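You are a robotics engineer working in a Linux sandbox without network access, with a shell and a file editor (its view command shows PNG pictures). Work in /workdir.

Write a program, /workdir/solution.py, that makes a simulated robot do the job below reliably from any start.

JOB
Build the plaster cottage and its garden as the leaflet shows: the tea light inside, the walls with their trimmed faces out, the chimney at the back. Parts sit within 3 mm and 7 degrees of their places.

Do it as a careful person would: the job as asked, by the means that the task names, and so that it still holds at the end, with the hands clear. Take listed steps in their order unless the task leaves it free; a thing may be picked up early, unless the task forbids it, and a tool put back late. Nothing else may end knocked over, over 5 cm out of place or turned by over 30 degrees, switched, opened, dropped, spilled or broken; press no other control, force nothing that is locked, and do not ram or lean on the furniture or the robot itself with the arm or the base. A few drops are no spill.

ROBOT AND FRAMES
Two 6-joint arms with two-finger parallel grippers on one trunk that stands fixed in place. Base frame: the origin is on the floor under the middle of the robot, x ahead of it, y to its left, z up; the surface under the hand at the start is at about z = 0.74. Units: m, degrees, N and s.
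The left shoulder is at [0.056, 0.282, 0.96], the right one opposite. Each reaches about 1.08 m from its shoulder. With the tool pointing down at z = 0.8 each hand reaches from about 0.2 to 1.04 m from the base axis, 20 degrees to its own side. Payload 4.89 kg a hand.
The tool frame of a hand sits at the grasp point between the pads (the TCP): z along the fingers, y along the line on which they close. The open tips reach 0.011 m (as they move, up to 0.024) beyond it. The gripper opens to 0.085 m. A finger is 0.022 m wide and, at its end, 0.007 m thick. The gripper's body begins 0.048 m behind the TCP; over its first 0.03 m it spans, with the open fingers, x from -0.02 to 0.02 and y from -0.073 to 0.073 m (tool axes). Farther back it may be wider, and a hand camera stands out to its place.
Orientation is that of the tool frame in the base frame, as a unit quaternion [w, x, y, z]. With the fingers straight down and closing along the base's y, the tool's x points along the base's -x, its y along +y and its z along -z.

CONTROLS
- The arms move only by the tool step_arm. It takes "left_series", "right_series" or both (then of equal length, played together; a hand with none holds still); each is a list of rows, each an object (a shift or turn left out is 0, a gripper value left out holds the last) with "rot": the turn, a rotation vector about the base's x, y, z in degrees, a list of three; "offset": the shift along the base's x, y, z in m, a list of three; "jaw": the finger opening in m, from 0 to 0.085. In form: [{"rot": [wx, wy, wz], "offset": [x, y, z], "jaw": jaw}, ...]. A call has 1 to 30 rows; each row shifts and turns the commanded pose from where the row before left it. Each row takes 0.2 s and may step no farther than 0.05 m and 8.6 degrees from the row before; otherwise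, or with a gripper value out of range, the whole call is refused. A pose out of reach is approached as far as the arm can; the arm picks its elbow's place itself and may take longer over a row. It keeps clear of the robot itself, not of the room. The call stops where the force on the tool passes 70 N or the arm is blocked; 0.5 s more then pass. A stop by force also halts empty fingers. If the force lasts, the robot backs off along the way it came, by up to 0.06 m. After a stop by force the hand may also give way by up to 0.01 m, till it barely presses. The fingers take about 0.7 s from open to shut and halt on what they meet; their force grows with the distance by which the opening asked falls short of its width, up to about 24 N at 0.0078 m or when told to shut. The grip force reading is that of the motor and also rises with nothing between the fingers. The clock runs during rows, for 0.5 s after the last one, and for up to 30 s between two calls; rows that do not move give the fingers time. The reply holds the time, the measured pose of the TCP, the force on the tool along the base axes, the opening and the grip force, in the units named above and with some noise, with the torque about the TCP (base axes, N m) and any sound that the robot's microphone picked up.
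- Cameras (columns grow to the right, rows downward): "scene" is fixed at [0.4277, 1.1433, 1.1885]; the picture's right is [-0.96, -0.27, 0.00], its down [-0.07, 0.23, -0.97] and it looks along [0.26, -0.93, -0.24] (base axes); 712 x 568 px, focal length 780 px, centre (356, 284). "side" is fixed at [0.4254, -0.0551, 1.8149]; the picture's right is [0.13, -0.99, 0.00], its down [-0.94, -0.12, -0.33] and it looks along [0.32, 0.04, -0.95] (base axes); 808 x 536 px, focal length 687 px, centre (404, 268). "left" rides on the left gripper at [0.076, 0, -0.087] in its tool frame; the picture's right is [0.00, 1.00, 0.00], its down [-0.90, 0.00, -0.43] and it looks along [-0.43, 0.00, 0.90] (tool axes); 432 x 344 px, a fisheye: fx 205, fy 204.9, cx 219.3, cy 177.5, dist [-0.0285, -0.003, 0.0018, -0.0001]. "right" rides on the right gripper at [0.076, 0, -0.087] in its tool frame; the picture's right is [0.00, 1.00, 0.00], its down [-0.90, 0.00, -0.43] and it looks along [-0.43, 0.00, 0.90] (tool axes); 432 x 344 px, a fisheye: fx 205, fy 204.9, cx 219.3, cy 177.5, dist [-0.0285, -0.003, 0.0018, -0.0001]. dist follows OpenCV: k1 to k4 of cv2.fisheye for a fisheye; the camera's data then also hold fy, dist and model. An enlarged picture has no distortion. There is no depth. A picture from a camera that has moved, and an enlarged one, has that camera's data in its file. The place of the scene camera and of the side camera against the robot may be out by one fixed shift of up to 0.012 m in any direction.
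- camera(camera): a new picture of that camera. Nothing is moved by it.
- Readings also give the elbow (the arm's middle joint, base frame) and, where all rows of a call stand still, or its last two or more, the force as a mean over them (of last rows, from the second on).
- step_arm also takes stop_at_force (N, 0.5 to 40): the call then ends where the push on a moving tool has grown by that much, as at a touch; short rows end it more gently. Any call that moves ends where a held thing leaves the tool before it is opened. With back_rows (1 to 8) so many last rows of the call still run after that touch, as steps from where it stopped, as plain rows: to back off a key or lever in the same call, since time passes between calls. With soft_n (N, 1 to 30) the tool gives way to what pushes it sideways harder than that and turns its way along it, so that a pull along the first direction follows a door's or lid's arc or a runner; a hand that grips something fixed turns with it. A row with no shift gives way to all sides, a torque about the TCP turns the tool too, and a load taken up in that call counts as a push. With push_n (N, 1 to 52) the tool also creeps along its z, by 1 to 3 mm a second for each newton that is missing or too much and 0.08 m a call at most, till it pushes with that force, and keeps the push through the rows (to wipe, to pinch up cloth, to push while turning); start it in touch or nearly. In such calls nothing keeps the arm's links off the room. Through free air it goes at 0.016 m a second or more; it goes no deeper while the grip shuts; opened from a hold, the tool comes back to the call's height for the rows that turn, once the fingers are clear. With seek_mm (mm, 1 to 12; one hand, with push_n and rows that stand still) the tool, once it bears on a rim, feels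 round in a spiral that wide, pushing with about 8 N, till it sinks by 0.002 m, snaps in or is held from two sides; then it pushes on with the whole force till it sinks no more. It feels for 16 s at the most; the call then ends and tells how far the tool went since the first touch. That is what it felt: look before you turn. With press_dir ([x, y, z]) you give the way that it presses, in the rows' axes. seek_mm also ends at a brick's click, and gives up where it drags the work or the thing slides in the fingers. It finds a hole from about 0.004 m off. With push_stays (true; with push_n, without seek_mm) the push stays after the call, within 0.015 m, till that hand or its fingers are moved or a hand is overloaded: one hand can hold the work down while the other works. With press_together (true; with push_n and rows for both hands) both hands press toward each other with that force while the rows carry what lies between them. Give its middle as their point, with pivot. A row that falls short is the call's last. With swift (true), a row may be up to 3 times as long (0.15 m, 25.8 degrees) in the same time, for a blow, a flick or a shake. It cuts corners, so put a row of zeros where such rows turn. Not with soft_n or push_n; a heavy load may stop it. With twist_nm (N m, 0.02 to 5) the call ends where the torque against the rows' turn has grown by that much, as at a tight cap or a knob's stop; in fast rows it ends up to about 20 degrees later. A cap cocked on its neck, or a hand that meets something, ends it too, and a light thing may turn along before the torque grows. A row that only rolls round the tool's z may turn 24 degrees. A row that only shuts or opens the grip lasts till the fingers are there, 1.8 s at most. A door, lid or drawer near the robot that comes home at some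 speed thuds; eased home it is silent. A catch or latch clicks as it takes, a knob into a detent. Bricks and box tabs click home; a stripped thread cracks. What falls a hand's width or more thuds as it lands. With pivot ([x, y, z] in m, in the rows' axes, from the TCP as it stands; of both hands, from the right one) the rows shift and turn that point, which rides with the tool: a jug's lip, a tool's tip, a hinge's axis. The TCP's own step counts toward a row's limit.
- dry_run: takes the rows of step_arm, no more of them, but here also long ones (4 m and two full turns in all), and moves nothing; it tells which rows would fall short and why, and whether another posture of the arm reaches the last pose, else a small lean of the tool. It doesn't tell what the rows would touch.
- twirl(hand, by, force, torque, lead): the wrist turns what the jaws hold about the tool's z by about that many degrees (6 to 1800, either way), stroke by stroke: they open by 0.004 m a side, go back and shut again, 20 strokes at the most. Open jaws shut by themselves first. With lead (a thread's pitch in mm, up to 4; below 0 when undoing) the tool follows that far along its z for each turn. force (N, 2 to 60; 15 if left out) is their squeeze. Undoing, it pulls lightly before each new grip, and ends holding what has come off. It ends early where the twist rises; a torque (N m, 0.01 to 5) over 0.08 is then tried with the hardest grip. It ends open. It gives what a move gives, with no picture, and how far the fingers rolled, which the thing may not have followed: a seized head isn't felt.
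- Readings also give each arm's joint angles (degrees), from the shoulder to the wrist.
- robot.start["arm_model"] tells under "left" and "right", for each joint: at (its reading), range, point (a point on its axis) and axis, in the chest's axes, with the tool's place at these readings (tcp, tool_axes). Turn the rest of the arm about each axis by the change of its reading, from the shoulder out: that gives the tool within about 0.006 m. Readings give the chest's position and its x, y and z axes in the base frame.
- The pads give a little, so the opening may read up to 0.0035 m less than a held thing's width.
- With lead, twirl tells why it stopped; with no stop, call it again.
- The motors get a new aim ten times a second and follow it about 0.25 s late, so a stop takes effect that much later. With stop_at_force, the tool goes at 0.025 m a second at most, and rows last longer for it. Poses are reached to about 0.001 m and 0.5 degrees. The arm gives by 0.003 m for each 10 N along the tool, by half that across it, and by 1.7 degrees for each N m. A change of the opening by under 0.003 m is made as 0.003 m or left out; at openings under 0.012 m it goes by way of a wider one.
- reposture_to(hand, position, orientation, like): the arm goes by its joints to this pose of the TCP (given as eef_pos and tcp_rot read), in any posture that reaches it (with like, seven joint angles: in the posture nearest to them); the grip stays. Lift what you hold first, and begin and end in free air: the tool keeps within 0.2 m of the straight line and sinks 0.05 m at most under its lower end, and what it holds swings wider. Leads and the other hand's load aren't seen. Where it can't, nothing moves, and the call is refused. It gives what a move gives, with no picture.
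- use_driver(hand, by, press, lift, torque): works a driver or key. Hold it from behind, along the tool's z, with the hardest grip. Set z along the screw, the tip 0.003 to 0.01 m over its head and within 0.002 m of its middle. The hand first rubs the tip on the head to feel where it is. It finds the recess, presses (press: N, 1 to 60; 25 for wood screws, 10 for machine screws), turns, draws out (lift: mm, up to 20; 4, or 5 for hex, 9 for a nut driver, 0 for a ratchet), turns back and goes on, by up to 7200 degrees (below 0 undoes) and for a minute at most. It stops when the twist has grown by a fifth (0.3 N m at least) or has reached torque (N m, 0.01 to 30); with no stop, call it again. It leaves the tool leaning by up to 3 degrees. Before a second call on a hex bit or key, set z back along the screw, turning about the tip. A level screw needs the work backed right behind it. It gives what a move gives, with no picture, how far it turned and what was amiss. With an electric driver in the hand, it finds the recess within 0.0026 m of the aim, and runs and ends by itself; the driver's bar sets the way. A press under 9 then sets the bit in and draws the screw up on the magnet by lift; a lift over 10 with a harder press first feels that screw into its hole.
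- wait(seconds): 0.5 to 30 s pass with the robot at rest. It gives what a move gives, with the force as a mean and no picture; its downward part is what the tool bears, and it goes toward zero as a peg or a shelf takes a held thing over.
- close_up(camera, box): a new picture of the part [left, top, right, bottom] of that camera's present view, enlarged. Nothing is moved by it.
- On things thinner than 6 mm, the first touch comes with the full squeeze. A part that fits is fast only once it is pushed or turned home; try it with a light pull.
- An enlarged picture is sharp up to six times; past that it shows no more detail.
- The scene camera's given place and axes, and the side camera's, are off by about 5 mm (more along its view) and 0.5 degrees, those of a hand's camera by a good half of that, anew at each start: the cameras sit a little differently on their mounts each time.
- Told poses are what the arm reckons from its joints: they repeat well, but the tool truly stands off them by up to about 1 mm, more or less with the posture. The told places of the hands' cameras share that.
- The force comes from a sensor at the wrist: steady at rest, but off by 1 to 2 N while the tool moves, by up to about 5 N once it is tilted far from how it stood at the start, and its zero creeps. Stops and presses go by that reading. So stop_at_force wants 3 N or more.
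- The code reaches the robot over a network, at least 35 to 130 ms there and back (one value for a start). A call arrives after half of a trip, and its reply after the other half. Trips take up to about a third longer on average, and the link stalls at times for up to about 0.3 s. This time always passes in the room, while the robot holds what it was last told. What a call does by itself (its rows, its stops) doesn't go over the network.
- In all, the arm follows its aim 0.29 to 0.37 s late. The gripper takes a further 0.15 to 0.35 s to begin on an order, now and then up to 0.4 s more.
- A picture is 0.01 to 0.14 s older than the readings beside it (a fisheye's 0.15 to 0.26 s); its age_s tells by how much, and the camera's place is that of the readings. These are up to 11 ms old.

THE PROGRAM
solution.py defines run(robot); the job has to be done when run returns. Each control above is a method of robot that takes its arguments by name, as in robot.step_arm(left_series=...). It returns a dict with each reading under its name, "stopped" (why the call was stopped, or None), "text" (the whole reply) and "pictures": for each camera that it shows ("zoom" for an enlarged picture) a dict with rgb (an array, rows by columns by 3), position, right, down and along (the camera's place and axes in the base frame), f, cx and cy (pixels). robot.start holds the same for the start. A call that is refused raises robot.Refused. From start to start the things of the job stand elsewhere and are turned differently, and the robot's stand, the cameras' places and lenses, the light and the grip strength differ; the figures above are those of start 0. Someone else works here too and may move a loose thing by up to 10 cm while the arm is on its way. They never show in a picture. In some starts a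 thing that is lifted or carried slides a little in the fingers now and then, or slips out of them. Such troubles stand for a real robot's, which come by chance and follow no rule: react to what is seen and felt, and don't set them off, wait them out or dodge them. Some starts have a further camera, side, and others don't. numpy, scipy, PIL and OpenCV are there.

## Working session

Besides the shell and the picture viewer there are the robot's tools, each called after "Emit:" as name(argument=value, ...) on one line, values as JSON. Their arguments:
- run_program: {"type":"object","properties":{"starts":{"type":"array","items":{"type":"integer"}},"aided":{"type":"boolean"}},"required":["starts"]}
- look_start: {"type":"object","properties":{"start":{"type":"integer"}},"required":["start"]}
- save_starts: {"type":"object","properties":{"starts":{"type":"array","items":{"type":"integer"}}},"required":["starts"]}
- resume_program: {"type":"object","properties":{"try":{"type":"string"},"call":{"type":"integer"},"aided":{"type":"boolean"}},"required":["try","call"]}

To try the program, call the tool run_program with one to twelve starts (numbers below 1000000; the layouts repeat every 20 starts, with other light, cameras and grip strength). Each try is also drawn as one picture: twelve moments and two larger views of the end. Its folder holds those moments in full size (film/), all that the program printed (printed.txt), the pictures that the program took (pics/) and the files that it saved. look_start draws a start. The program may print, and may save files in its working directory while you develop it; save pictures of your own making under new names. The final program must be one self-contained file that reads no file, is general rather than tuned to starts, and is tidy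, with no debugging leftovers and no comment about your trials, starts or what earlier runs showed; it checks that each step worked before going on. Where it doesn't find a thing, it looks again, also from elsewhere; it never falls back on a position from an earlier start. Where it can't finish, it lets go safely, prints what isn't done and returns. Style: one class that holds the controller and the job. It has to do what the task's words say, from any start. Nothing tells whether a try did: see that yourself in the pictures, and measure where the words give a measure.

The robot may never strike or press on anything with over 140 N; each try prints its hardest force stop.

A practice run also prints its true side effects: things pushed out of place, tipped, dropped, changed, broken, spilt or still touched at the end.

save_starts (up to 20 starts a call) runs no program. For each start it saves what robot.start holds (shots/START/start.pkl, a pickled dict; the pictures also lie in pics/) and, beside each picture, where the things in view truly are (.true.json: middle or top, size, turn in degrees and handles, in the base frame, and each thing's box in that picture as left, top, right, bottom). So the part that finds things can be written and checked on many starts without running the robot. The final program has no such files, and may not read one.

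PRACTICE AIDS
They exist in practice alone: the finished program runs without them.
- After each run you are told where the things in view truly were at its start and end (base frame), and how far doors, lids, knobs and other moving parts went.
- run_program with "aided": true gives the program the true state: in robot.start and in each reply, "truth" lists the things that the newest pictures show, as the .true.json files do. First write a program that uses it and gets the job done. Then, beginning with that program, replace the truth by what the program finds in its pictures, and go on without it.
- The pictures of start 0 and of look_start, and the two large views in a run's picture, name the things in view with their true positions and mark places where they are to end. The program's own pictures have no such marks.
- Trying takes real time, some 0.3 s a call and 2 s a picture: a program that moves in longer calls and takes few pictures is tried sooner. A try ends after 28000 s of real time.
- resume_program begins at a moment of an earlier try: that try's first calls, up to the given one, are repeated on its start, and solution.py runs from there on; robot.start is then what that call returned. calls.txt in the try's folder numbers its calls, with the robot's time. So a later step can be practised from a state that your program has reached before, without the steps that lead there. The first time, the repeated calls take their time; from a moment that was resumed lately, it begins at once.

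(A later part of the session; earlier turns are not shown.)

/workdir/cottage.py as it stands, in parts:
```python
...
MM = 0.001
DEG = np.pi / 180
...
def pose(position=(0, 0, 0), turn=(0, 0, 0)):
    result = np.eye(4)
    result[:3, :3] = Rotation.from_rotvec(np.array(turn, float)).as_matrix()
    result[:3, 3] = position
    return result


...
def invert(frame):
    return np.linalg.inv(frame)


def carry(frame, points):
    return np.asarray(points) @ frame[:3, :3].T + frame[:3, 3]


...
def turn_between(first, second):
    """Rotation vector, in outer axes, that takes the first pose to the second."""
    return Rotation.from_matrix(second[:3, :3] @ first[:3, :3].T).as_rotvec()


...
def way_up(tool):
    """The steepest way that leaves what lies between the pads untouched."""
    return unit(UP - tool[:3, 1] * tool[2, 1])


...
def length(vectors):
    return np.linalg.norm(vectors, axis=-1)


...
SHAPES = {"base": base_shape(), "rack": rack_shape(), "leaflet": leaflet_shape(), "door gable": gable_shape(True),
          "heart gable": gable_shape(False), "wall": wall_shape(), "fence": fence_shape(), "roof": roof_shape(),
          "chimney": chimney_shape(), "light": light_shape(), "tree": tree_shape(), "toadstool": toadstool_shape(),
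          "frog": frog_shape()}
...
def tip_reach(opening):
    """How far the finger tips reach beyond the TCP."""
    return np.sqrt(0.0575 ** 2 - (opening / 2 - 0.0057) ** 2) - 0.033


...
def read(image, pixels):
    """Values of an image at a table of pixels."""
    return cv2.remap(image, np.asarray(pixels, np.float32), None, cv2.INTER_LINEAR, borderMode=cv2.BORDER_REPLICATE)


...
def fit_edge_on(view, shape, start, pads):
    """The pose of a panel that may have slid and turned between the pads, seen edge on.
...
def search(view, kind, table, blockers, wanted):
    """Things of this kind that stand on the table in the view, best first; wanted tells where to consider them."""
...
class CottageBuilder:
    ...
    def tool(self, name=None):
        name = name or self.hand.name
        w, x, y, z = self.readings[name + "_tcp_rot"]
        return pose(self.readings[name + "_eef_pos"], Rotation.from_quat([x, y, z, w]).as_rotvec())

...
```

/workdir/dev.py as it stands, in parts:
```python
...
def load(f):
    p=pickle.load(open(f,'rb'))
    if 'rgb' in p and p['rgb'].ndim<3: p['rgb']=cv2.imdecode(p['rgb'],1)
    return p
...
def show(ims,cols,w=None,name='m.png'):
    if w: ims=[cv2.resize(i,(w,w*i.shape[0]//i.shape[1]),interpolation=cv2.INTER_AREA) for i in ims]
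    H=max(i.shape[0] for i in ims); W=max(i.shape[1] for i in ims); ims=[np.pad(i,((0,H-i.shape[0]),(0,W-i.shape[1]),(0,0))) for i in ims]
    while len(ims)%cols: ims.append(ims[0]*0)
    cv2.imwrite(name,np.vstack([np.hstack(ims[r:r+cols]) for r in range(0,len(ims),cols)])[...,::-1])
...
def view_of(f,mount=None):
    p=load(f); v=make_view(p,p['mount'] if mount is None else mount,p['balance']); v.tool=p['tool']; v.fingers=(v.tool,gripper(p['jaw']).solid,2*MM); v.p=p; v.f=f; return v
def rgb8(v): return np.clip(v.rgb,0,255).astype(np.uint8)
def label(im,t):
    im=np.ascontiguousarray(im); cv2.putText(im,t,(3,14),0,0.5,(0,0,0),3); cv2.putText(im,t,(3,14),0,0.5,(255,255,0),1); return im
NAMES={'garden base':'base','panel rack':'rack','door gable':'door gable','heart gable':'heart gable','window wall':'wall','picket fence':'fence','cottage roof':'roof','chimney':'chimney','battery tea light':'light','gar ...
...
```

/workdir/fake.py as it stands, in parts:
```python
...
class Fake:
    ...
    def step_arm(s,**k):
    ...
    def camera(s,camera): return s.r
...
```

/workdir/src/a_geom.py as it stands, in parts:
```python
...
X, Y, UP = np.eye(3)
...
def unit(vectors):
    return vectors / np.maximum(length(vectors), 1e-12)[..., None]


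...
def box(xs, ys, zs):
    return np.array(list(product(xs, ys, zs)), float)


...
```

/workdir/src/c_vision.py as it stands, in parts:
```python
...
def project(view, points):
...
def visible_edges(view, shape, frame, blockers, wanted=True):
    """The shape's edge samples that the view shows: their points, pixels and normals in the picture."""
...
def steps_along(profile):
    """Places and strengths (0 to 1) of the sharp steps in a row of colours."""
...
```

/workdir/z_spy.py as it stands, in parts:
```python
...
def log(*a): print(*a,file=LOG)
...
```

```bash
cd /workdir && grep -h calibrated runs/027_start*/log.txt | cut -c1-120; grep " r v.*confirm \(base\|rack\)" runs/027_start102/log.txt | awk '{print $4,$6,$10,$12}' > /dev/null; cat > t27.py <<'EOF'
# base error against the tool's axes
import sys,re
from dev import *
for run in sys.argv[1:]:
  print(run)
  for l in open(f'runs/{run}/log.txt'):
    m=re.search(r' (r|l) v(\d+) confirm (base|rack).*share (\S+) n (\d+).*err \[(.*?)\]',l)
    if not m: continue
    p=pickle.load(open(f'runs/{run}/v{int(m.group(2)):03d}.pkl','rb')); T=p['tool']; e=np.array(m.group(6).split(),float)
    ax=unit(np.cross(T[:3,1],UP)); cam=np.array(p['position'])
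    print(f"{m.group(1)}{m.group(2)}{'H' if p['held'] else ''}{m.group(3)[0]} h{(cam[2]-.756)*1000:.0f} yaw{np.degrees(np.arctan2(ax[1],ax[0])):.0f} [{e@ax:.1f} {e@T[:3,1]:.1f}]",end='; ')
  print()
EOF
python3 t27.py 027_start102
```

```text
45s c31 r calibrated [-1.2  0.2 -0.6 -0.2  0.3 -0. ] z 0.7400 err [-1.2 -1.2  0. ] yaw -0.4 tilt 0
82s c60 l calibrated [-2.6  2.1 -4.4  0.1 -0.1  0.1] z 0.7400 err [-1.2  1.   0. ] yaw -0.4 tilt 0
18s c13 r calibrated [ 0.4  1.7 -0.9 -0.2  0.   0.3] z 0.7400 err [ 0.3 -0.5  0. ] yaw -0.5 tilt 0
52s c36 l calibrated [-1.1 -1.8  4.4 -0.3  0.6 -0.6] z 0.7400 err [-0.2 -0.7  0. ] yaw 0.5 tilt 0
18s c13 r calibrated [-1.4 -1.5 -4.6 -0.1 -0.2 -0.1] z 0.7400 err [-0.7  0.3  0. ] yaw -0.2 tilt 0
49s c36 l calibrated [ 2.2  0.2 -0.1 -0.2  0.4  0.4] z 0.7400 err [-0.3  0.2  0. ] yaw -0.1 tilt 0
18s c13 r calibrated [-2.7 -2.9 -0.2 -0.  -0.1  0. ] z 0.7400 err [0.4 0.2 0. ] yaw 0.2 tilt 0
56s c42 l calibrated [-0.1  2.8 -3.2  0.4 -0.4  0.3] z 0.7400 err [-0.5  0.9  0. ] yaw -1.0 tilt 0
19s c13 r calibrated [-4.2  3.5  6.9  0.  -0.2  0.2] z 0.7400 err [-0.3 -0.3  0. ] yaw -0.4 tilt 0
45s c32 l calibrated [ 1.2  0.1 -0.8 -0.1  0.3 -0.2] z 0.7400 err [-0.2 -0.6  0. ] yaw 0.2 tilt 0
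38s c27 r calibrated [ 3.4  0.9 -7.4 -0.2 -0.   0.1] z 0.7400 err [ 0.7 -0.   0. ] yaw 0.1 tilt 0
74s c52 l calibrated [-2.3  1.6 -2.7  0.2  0.2 -0.1] z 0.7400 err [0.2 0.9 0. ] yaw -0.3 tilt 0
34s c27 r calibrated [-2.6 -2.8  4.9 -0.3 -0.2 -0.7] z 0.7400 err [0.3 0.6 0. ] yaw -0.3 tilt 0
72s c56 l calibrated [-0.6  0.3 -2.3 -0.  -0.2 -0.3] z 0.7400 err [-0.6  0.7  0. ] yaw 0.2 tilt 0
19s c13 r calibrated [-2.3  0.3  3.3 -0.1  0.1  0.1] z 0.7400 err [ 0.8 -0.7  0. ] yaw 0.3 tilt 0
58s c42 l calibrated [-2.2  3.4 -6.1  0.   0.1  0.2] z 0.7400 err [-0.5  0.5  0. ] yaw -0.7 tilt 0
027_start102
r19Hb h230 yaw14 [-0.4 0.7]; r20Hb h132 yaw14 [0.1 0.3]; r21b h192 yaw19 [0.2 0.6]; r22r h251 yaw34 [0.2 1.2]; r24Hb h272 yaw-76 [-0.7 -1.4]; r25Hb h172 yaw-76 [-0.6 -1.7]; r26b h291 yaw19 [-0.6 0.6]; r27r h318 yaw41 [0.1 0.6]; r29Hb h272 yaw103 [1.3 0.2]; r30Hb h173 yaw103 [1.9 1.1]; r31Hb h174 yaw103 [1.5 0.2]; r32b h218 yaw20 [0.4 0.2]; r33r h256 yaw43 [0.0 -0.1]; r35Hb h251 yaw13 [-0.0 0.8]; r36Hb h204 yaw13 [0.1 -0.0]; r37b h217 yaw-3 [0.4 0.3]; r38r h255 yaw37 [0.4 0.6]; r40Hb h253 yaw13 [0.2 0.8]; r41Hb h204 yaw13 [0.1 0.7]; r42b h186 yaw66 [1.7 1.5]; r45Hb h278 yaw12 [-0.4 0.3]; r46Hb h232 yaw12 [-0.1 0.5]; r47b h279 yaw19 [0.1 0.2]; r56Hb h254 yaw-62 [0.3 -0.9]; r57Hb h153 yaw-63 [0.3 -0.7]; r58b h255 yaw25 [-0.5 0.6]; r61Hb h255 yaw87 [1.1 0.3]; r62Hb h155 yaw88 [1.1 -1.0]; r63b h254 yaw13 [-0.1 0.5]; r66Hb h222 yaw103 [2.6 -0.5]; r67Hb h126 yaw103 [1.7 -0.0]; r68b h262 yaw13 [0.7 0.9]; r71Hb h231 yaw-62 [-1.0 -0.7]; r72Hb h132 yaw-62 [-0.0 -1.1]; r73b h230 yaw26 [0.8 0.8]; r74r h237 yaw46 [0.7 0.8]; r76Hb h245 yaw103 [1.5 -0.3]; r77Hb h145 yaw103 [2.0 -0.2]; r78b h168 yaw24 [1.1 0.4]; r79r h199 yaw39 [1.8 0.8]; r81Hb h237 yaw104 [3.2 -0.8]; r82Hb h135 yaw103 [2.3 -0.1]; r83b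 h169 yaw16 [0.8 0.5]; r84b h279 yaw44 [0.0 0.9]; r86b h255 yaw25 [-0.1 1.8]; r87b h255 yaw12 [0.0 1.0]; r88b h262 yaw13 [0.4 0.7]; r89b h230 yaw25 [1.0 0.6]; r90b h169 yaw24 [1.5 0.5]; r91b h169 yaw16 [1.1 0.1]; 
```

```bash
cd /workdir && cat > t28.py <<'EOF'
# relative error (part against base) at the hover, by estimator
import sys,re
from dev import *
import cottage
data=[]
for d in sorted(glob.glob('runs/02[07]_start*')):
    L=open(d+'/log.txt').read().splitlines()
    for i,l in enumerate(L):
        m=re.search(r' v(\d+) confirm base .*err \[(.*?)\] yaw (\S+)',l)
        if not m or i+1>=len(L) or ' line ' not in L[i+1]: continue
        f=f'{d}/v{int(m.group(1)):03d}.pkl'; v=view_of(f); kind,held=v.p['held']; sh=SHAPES[kind]
        c=carry(v.tool@held,sh.middle); ts=[t for t in v.p['truth'] if NAMES.get(t['name'])==kind]
        if not ts: continue
        t=min(ts,key=lambda t:length(c-t['centre'])); e=(np.array(t['centre'])-c)*1000
        tb=[t for t in v.p['truth'] if t['name']=='garden base'][0]
        eb=np.array(m.group(2).split(),float)+np.cross(UP,(c-tb['centre'])*1000)*float(m.group(3))*DEG*0
        data.append((f,v,kind,held,e,eb,t['tilt']))
def est(v,kind,shown):
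    w={'fence':.008}.get(kind,.010)
    pads=v.tool@pose((0,0,tip_reach(w)-8*MM)); pads[:3,0],pads[:3,2]=np.cross(way_up(pads),pads[:3,1]),-way_up(pads)
    f=fit_edge_on(v,SHAPES[kind],v.tool@shown,pads)
    return (invert(v.tool)@f.pose if f.share>.5 else shown),f.share
P=('wall','fence','door gable','heart gable')
for grp,sel in (('panels',[d for d in data if d[2] in P]),('others',[d for d in data if d[2] not in P and d[2]!='chimney'])):
    A=np.array([[(d[4]+d[5])@unit(np.cross(d[1].tool[:3,1],UP)),(d[4]+d[5])@d[1].tool[:3,1]] for d in sel])
    print(grp,len(A),'no correction: mean',A.mean(0),'sd',A.std(0))
sel=[d for d in data if d[2] in P]
for us in ([1.1,2.6,1.2],[.5,2.6,1.2],[.25,2.6,1.2],[.1,2.6,1.2],[.1,2.6,.6],[.25,2.6,.6]):
    cottage.USUAL_SLIDE=np.array(us)*[MM,MM,DEG]; R=[]
    for f,v,kind,held,e,eb,tilt in sel:
        sh=SHAPES[kind]; ax=unit(np.cross(v.tool[:3,1],UP)); now,share=est(v,kind,held); Pp=v.tool@held; Q=v.tool@now; dc=(carry(Q,sh.middle)-carry(Pp,sh.middle))*1000
        R.append(((e+eb-dc)@ax,dc[2]-e[2],turn_between(Pp,Q)@v.tool[:3,1]/DEG,tilt,share,(Q-Pp)[:3,3]@ax*1000))
    R=np.array(R); print(us,'lat mean %.2f sd %.2f max %.1f | z mean %.2f sd %.2f max %.1f | turn sd %.2f foot sd %.2f low share %d'%(R[:,0].mean(),R[:,0].std(),np.abs(R[:,0]).max(),R[:,1].mean(),R[:,1].std(),np.abs(R[:,1]).max(),R[:,2].std(),R[:,5].std(),(R[:,4]<=.5).sum()))
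    print('   ',[(round(r[2],1),int(r[3])) for r in R.tolist() if abs(r[2])>1 or r[3]>1])
EOF
python3 t28.py
```

```text
panels 80 no correction: mean [ 0.09 -0.03] sd [0.86 0.78]
others 78 no correction: mean [-0.14 -0.34] sd [0.78 0.78]
[1.1, 2.6, 1.2] lat mean 0.58 sd 0.85 max 2.4 | z mean 1.57 sd 1.43 max 7.0 | turn sd 1.22 foot sd 1.42 low share 0
    [(1.8, 1), (1.6, 0), (4.0, 0), (-0.1, 2), (2.4, 0), (-6.8, 8), (2.7, 0), (-2.9, 4), (-0.3, 2), (-1.6, 0), (2.8, 1), (3.9, 0), (0.9, 4)]
[0.5, 2.6, 1.2] lat mean 0.44 sd 0.78 max 2.1 | z mean 1.45 sd 1.41 max 5.4 | turn sd 1.27 foot sd 1.30 low share 0
    [(1.8, 1), (1.6, 0), (4.1, 0), (-0.4, 2), (2.5, 0), (-7.4, 8), (2.7, 0), (-3.0, 4), (-0.3, 2), (-1.6, 0), (2.8, 1), (3.9, 0), (0.9, 4)]
[0.25, 2.6, 1.2] lat mean 0.27 sd 0.88 max 2.4 | z mean 1.32 sd 1.37 max 4.6 | turn sd 1.34 foot sd 1.17 low share 0
    [(1.8, 1), (1.6, 0), (-1.1, 0), (4.5, 0), (1.3, 2), (2.5, 0), (-6.5, 8), (2.7, 0), (-3.0, 4), (-0.4, 2), (-1.6, 0), (2.8, 1), (-4.2, 0), (3.9, 0), (0.8, 4)]
[0.1, 2.6, 1.2] lat mean 0.12 sd 0.86 max 2.3 | z mean 1.16 sd 1.36 max 4.8 | turn sd 1.26 foot sd 1.10 low share 0
    [(1.8, 1), (1.6, 0), (-1.1, 0), (-1.4, 0), (1.3, 2), (2.5, 0), (-6.5, 8), (2.7, 0), (-3.0, 4), (-0.5, 2), (-1.6, 0), (2.8, 1), (-3.8, 0), (3.9, 0), (0.8, 4)]
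[0.1, 2.6, 0.6] lat mean 0.13 sd 0.86 max 2.3 | z mean 1.08 sd 1.32 max 4.2 | turn sd 0.54 foot sd 0.40 low share 0
    [(1.6, 1), (1.3, 0), (-0.9, 2), (-0.1, 8), (-1.6, 4), (-0.4, 2), (-1.4, 0), (2.2, 1), (0.6, 4)]
[0.25, 2.6, 0.6] lat mean 0.27 sd 0.83 max 2.2 | z mean 1.24 sd 1.26 max 4.1 | turn sd 0.54 foot sd 0.49 low share 0
    [(1.6, 1), (1.3, 0), (-0.8, 2), (-1.6, 8), (-1.6, 4), (-0.3, 2), (-1.4, 0), (2.2, 1), (0.7, 4)]
```

```bash
cd /workdir && cat > solution.py <<'EOF'
import numpy as np
np.set_printoptions(precision=1,suppress=True,linewidth=200)
def run(robot):
    p0=np.array(robot.start['right_eef_pos'])
    a=np.radians(116); n=np.array([-np.sin(a),np.cos(a),0]); e=np.array([np.cos(a),np.sin(a),0]); R=np.array([e,n,[0,0,1]])
    S={'o':robot.start}
    def step(rows,**k): S['o']=robot.step_arm(right_series=rows,**k); return S['o']
    def pos(): return R@(np.array(S['o']['right_eef_pos'])-p0)*1000
    def goto(p):
        for _ in range(1): step([{'offset':(R.T@(np.array(p)-pos())/1000).tolist()},{},{}])
    def tr():
        T=S['o'].get('truth') or []; b=[t for t in T if t['name']=='garden base']; f=[t for t in T if t['name']=='picket fence' and t['centre'][1]>-.04]
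        return (b[0]['centre'][:2] if b else '', f[0]['tilt'] if f else '')
    robot.camera(camera='right')
    step([{'offset':[0,0,.002]},{},{}]); step([{'offset':(n*.001).tolist()},{},{}]); step([{'offset':[0,0,-.0014]}]*9,stop_at_force=4)
    for j in (17,7.4,4.0): step([{'jaw':j/1000}])
    print('grip',S['o']['right_grip_force'],pos())
    for d in [(0,-4),(0,-3),(0,-2),(0,4),(0,3),(0,2),(-5,0),(5,0),(-4,0),(4,0),(-3,0),(3,0),(-2,0),(2,0),(0,1),(0,-1),(1,0),(-1,0)]:
        step([{'offset':[0,0,(7-pos()[2])/1000]},{},{}]); step([{'offset':[0,0,.0005]}]*2,stop_at_force=4)
        goto((d[0],d[1]+.9,7)); q=pos()
        step([{'offset':[0,0,-.0014]}]*12,stop_at_force=4)
        print(d,q-[0,.9,0],'z %.1f'%(pos()[2]+5.4),tr(),S['o'].get('heard') or '')
EOF
```

```text
(no output)
```

Emit:
resume_program(try="020_start13", call=329, aided=true)

```text
start 13: the program ran to its end; ended at 652 s after 79 calls; force stops 0; side effects: ct fence0 is still touched; picture: runs/028_start13/film.png
truly, at the start (base frame, m): garden base middle [0.788, -0.072, 0.748], turned 118.0 degrees; door gable middle [0.733, 0.312, 0.797], turned -72.0 degrees; heart gable middle [0.768, 0.206, 0.797], turned -72.0 degrees; window wall middle [0.672, 0.292, 0.776], turned -72.0 degrees; picket fence middle [0.61, 0.272, 0.768], turned -72.0 degrees; window wall middle [0.707, 0.185, 0.776], turned -72.0 degrees; picket fence middle [0.645, 0.165, 0.768], turned -72.0 degrees; cottage roof middle [0.952, -0.312, 0.78], turned -160.0 degrees; chimney middle [0.778, -0.362, 0.754], turned -14.0 degrees; battery tea light middle [0.609, 0.011, 0.758], turned -51.0 degrees; garden tree middle [0.611, -0.272, 0.772], turned 170.0 degrees; garden tree middle [0.632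, -0.349, 0.772], turned -79.0 degrees; toadstool middle [0.586, -0.17, 0.758], turned 50.0 degrees; pond frog middle [0.78, -0.256, 0.746], turned 63.0 degrees; panel rack middle [0.689, 0.239, 0.748], turned -72.0 degrees; gift bow cast middle [0.677, 0.521, 0.746], turned -75.0 degrees
truly, at the end (base frame, m): garden base middle [0.791, -0.069, 0.748], turned 116.0 degrees; door gable middle [0.802, -0.063, 0.797], turned 117.0 degrees; heart gable middle [0.731, -0.099, 0.797], turned -63.0 degrees; window wall middle [0.751, -0.049, 0.776], turned -154.0 degrees; picket fence middle [0.832, 0.008, 0.775], turned 116.0 degrees; window wall middle [0.782, -0.112, 0.776], turned 27.0 degrees; picket fence middle [0.877, -0.085, 0.768], turned 116.0 degrees; cottage roof middle [0.768, -0.081, 0.834], turned 117.0 degrees; chimney middle [0.738, -0.096, 0.878], turned 27.0 degrees; garden tree middle [0.783, -0.169, 0.78], turned -89.0 degrees; garden tree middle [0.707, -0.014, 0.78], turned -129.0 degrees; pond frog middle [0.774, 0.011, 0.758], turned 114.0 degrees; leaflet middle [1.046, 0.008, 0.873], turned -90.0 degrees; panel rack middle [0.69, 0.239, 0.748], turned -72.0 degrees
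grip 17.2 [ 0.1  0.9 -5.4]
(0, -4) [ 0.4 -3.4  7.8] z 7.9 ([0.792, -0.069], 0) 
(0, -3) [ 0.2 -3.4  7.5] z 7.8 ([0.792, -0.069], 0) 
(0, -2) [ 0.6 -2.   6.8] z 7.4 ([0.792, -0.069], 0) 
(0, 4) [-0.3  3.7  7.1] z 7.9 ([0.792, -0.069], 0) 
(0, 3) [-0.2  2.9  7.3] z 7.8 ([0.792, -0.069], 0) 
(0, 2) [-0.   2.9  7. ] z 7.8 ([0.792, -0.069], 0) 
(-5, 0) [-5.2  0.7  6.9] z 7.6 ([0.792, -0.069], 0) 
(5, 0) [ 5.5 -0.9  6.6] z 7.8 ([0.792, -0.069], 0) 
(-4, 0) [-4.   0.2  6.9] z 7.7 ([0.792, -0.069], 0) 
(4, 0) [4.6 0.2 7.5] z 7.8 ([0.792, -0.069], 0) 
(-3, 0) [-2.8  0.4  7. ] z 7.7 ([0.792, -0.069], 0) 
(3, 0) [ 2.7 -0.4  7. ] z 7.8 ([0.792, -0.069], 0) 
(-2, 0) [-1.7  0.2  6.9] z 7.6 ([0.792, -0.069], 0) 
(2, 0) [2.2 0.4 7.7] z 7.5 ([0.792, -0.069], 0) 
(0, 1) [-0.  -0.   6.9] z 0.1 ([0.792, -0.069], 0) 
(0, -1) [ 0.6 -1.1  6.4] z 7.1 ([0.791, -0.069], 0) 
(1, 0) [-0.  -0.   7.4] z -0.5 ([0.791, -0.069], 0) 
(-1, 0) [-1.3  0.3  7.2] z 7.1 ([0.791, -0.069], 0)
```

```bash
cd /workdir && cat >> t28.py <<'EOF'
cottage.USUAL_SLIDE=np.array([.1,2.6,1.2])*[MM,MM,DEG]; ims=[]
for f,v,kind,held,e,eb,tilt in sel:
    now,share=est(v,kind,held); Pp=v.tool@held; Q=v.tool@now; turn=turn_between(Pp,Q)@v.tool[:3,1]/DEG; sh=SHAPES[kind]
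    if abs(turn)>1.2 or tilt>1:
        mid=(np.abs(sh.directions[:,1])>.9)&(np.abs(sh.points[:,1])<.1*MM); im=rgb8(v).copy(); im=cv2.resize(im,None,fx=1.5,fy=1.5,interpolation=cv2.INTER_CUBIC)
        for T,col,s in ((Pp,(0,255,255),-1),(Q,(255,0,255),1)):
            for u,w in visible_edges(v,sh,T,(),mid)[1]*1.5: cv2.line(im,(int(u+s*10),int(w)),(int(u+s*40),int(w)),col,1)
        u=int(visible_edges(v,sh,Pp,(),mid)[1][:,0].mean()*1.5); im=np.pad(im,((0,0),(60,60),(0,0)))[:,u:u+120]
        im=label(im,f'{turn:.1f} t{tilt} z{e[2]:.0f}'); cv2.putText(im,f[6:8]+'/'+f.split('start')[1][:-4],(2,640),0,.4,(255,255,0)); ims.append(im[40:]); ims[-1][:20]=im[:20]
show(ims,len(ims))
EOF
sed -i 's/^for us in .*/for us in ():/' t28.py; python3 t28.py
```

```text
panels 80 no correction: mean [ 0.09 -0.03] sd [0.86 0.78]
others 78 no correction: mean [-0.14 -0.34] sd [0.78 0.78]
```

View /workdir/m.png

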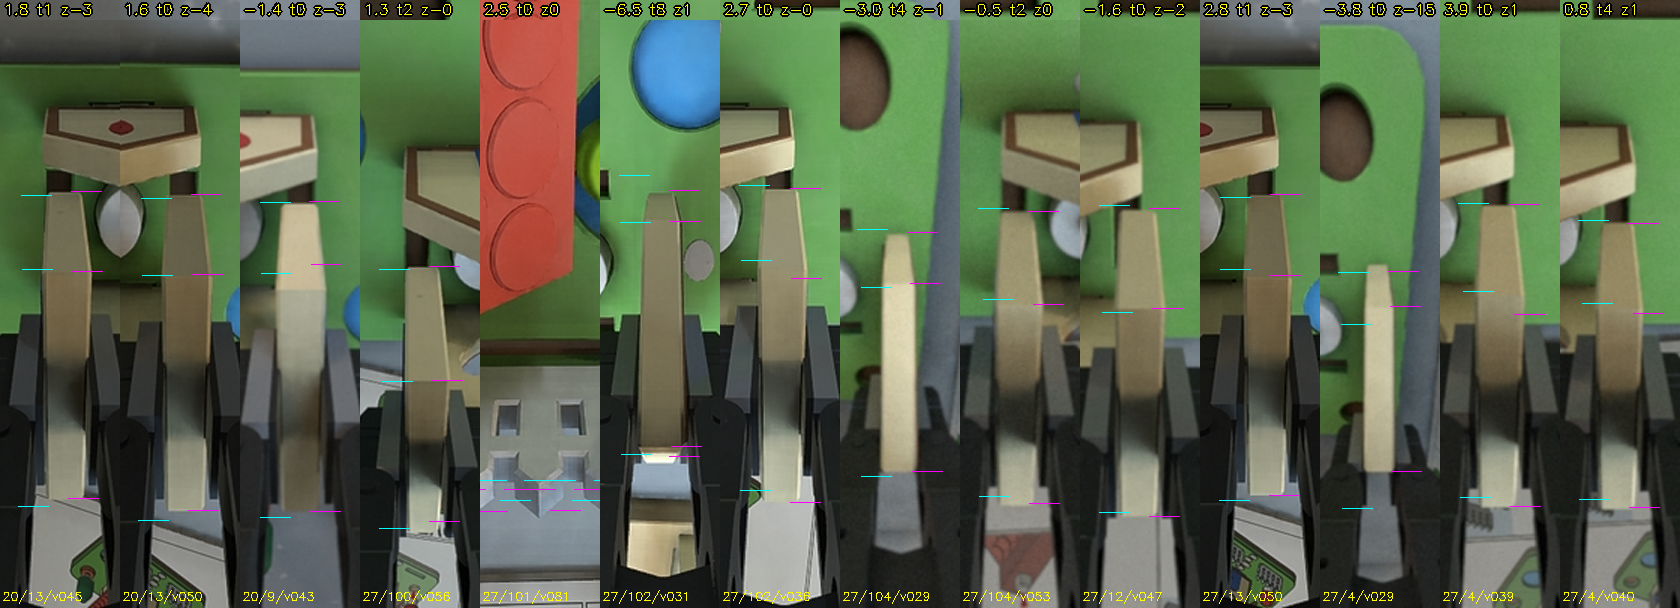

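```bash
cd /workdir && sed -n '1,15p' t28.py > t29.py && cat >> t29.py <<'EOF'
res={}
for f,v,kind,held,e,eb,tilt in data:
    if kind not in ('wall','fence','door gable','heart gable') or abs(e[2])>1.2 or tilt>0 or v.p['jaw']>.012: continue
    sh=SHAPES[kind]; start=v.tool@held; w={'fence':.008}.get(kind,.010)
    pads=v.tool@pose((0,0,tip_reach(w)-8*MM)); pads[:3,0],pads[:3,2]=np.cross(way_up(pads),pads[:3,1]),-way_up(pads)
    mid=(np.abs(sh.directions[:,1])>.9)&(np.abs(sh.points[:,1])<.1*MM)
    P=visible_edges(v,sh,start,(),mid)[0]; C=carry(invert(pads),P); eye=carry(invert(pads),v.camera[:3,3])*[1,0,1]; loc=carry(invert(start),P)*1000
    sgn=np.sign(carry(invert(start),v.camera[:3,3])[0])
    for c,l in zip(C,loc):
        b=np.arctan2(c[0]-eye[0],c[2]-eye[2]); r=length(c-eye); line=b+np.arange(-25,26)/v.focal[0]
        strip=eye+(r*np.c_[np.sin(line),0*line,np.cos(line)])[:,None]+box([0],np.linspace(-2.2,2.2,11),[0])*MM
        pl,st=steps_along(read(v.rgb,project(v,carry(pads,strip))).mean(axis=1)); d=(pl-25)/v.focal[0]*r*1000
        ok=(np.abs(d)<2.5)&(st>.3)
        if ok.any(): res.setdefault((kind[-5:],round(l[0]*sgn),round(l[2])),[]).append(d[ok][np.argmin(np.abs(d[ok]))])
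for k in sorted(res): r=np.array(res[k]); print(k,len(r),'%.2f sd %.2f'%(np.median(r),r.std()))
EOF
python3 t29.py
```

```text
(no output)
```

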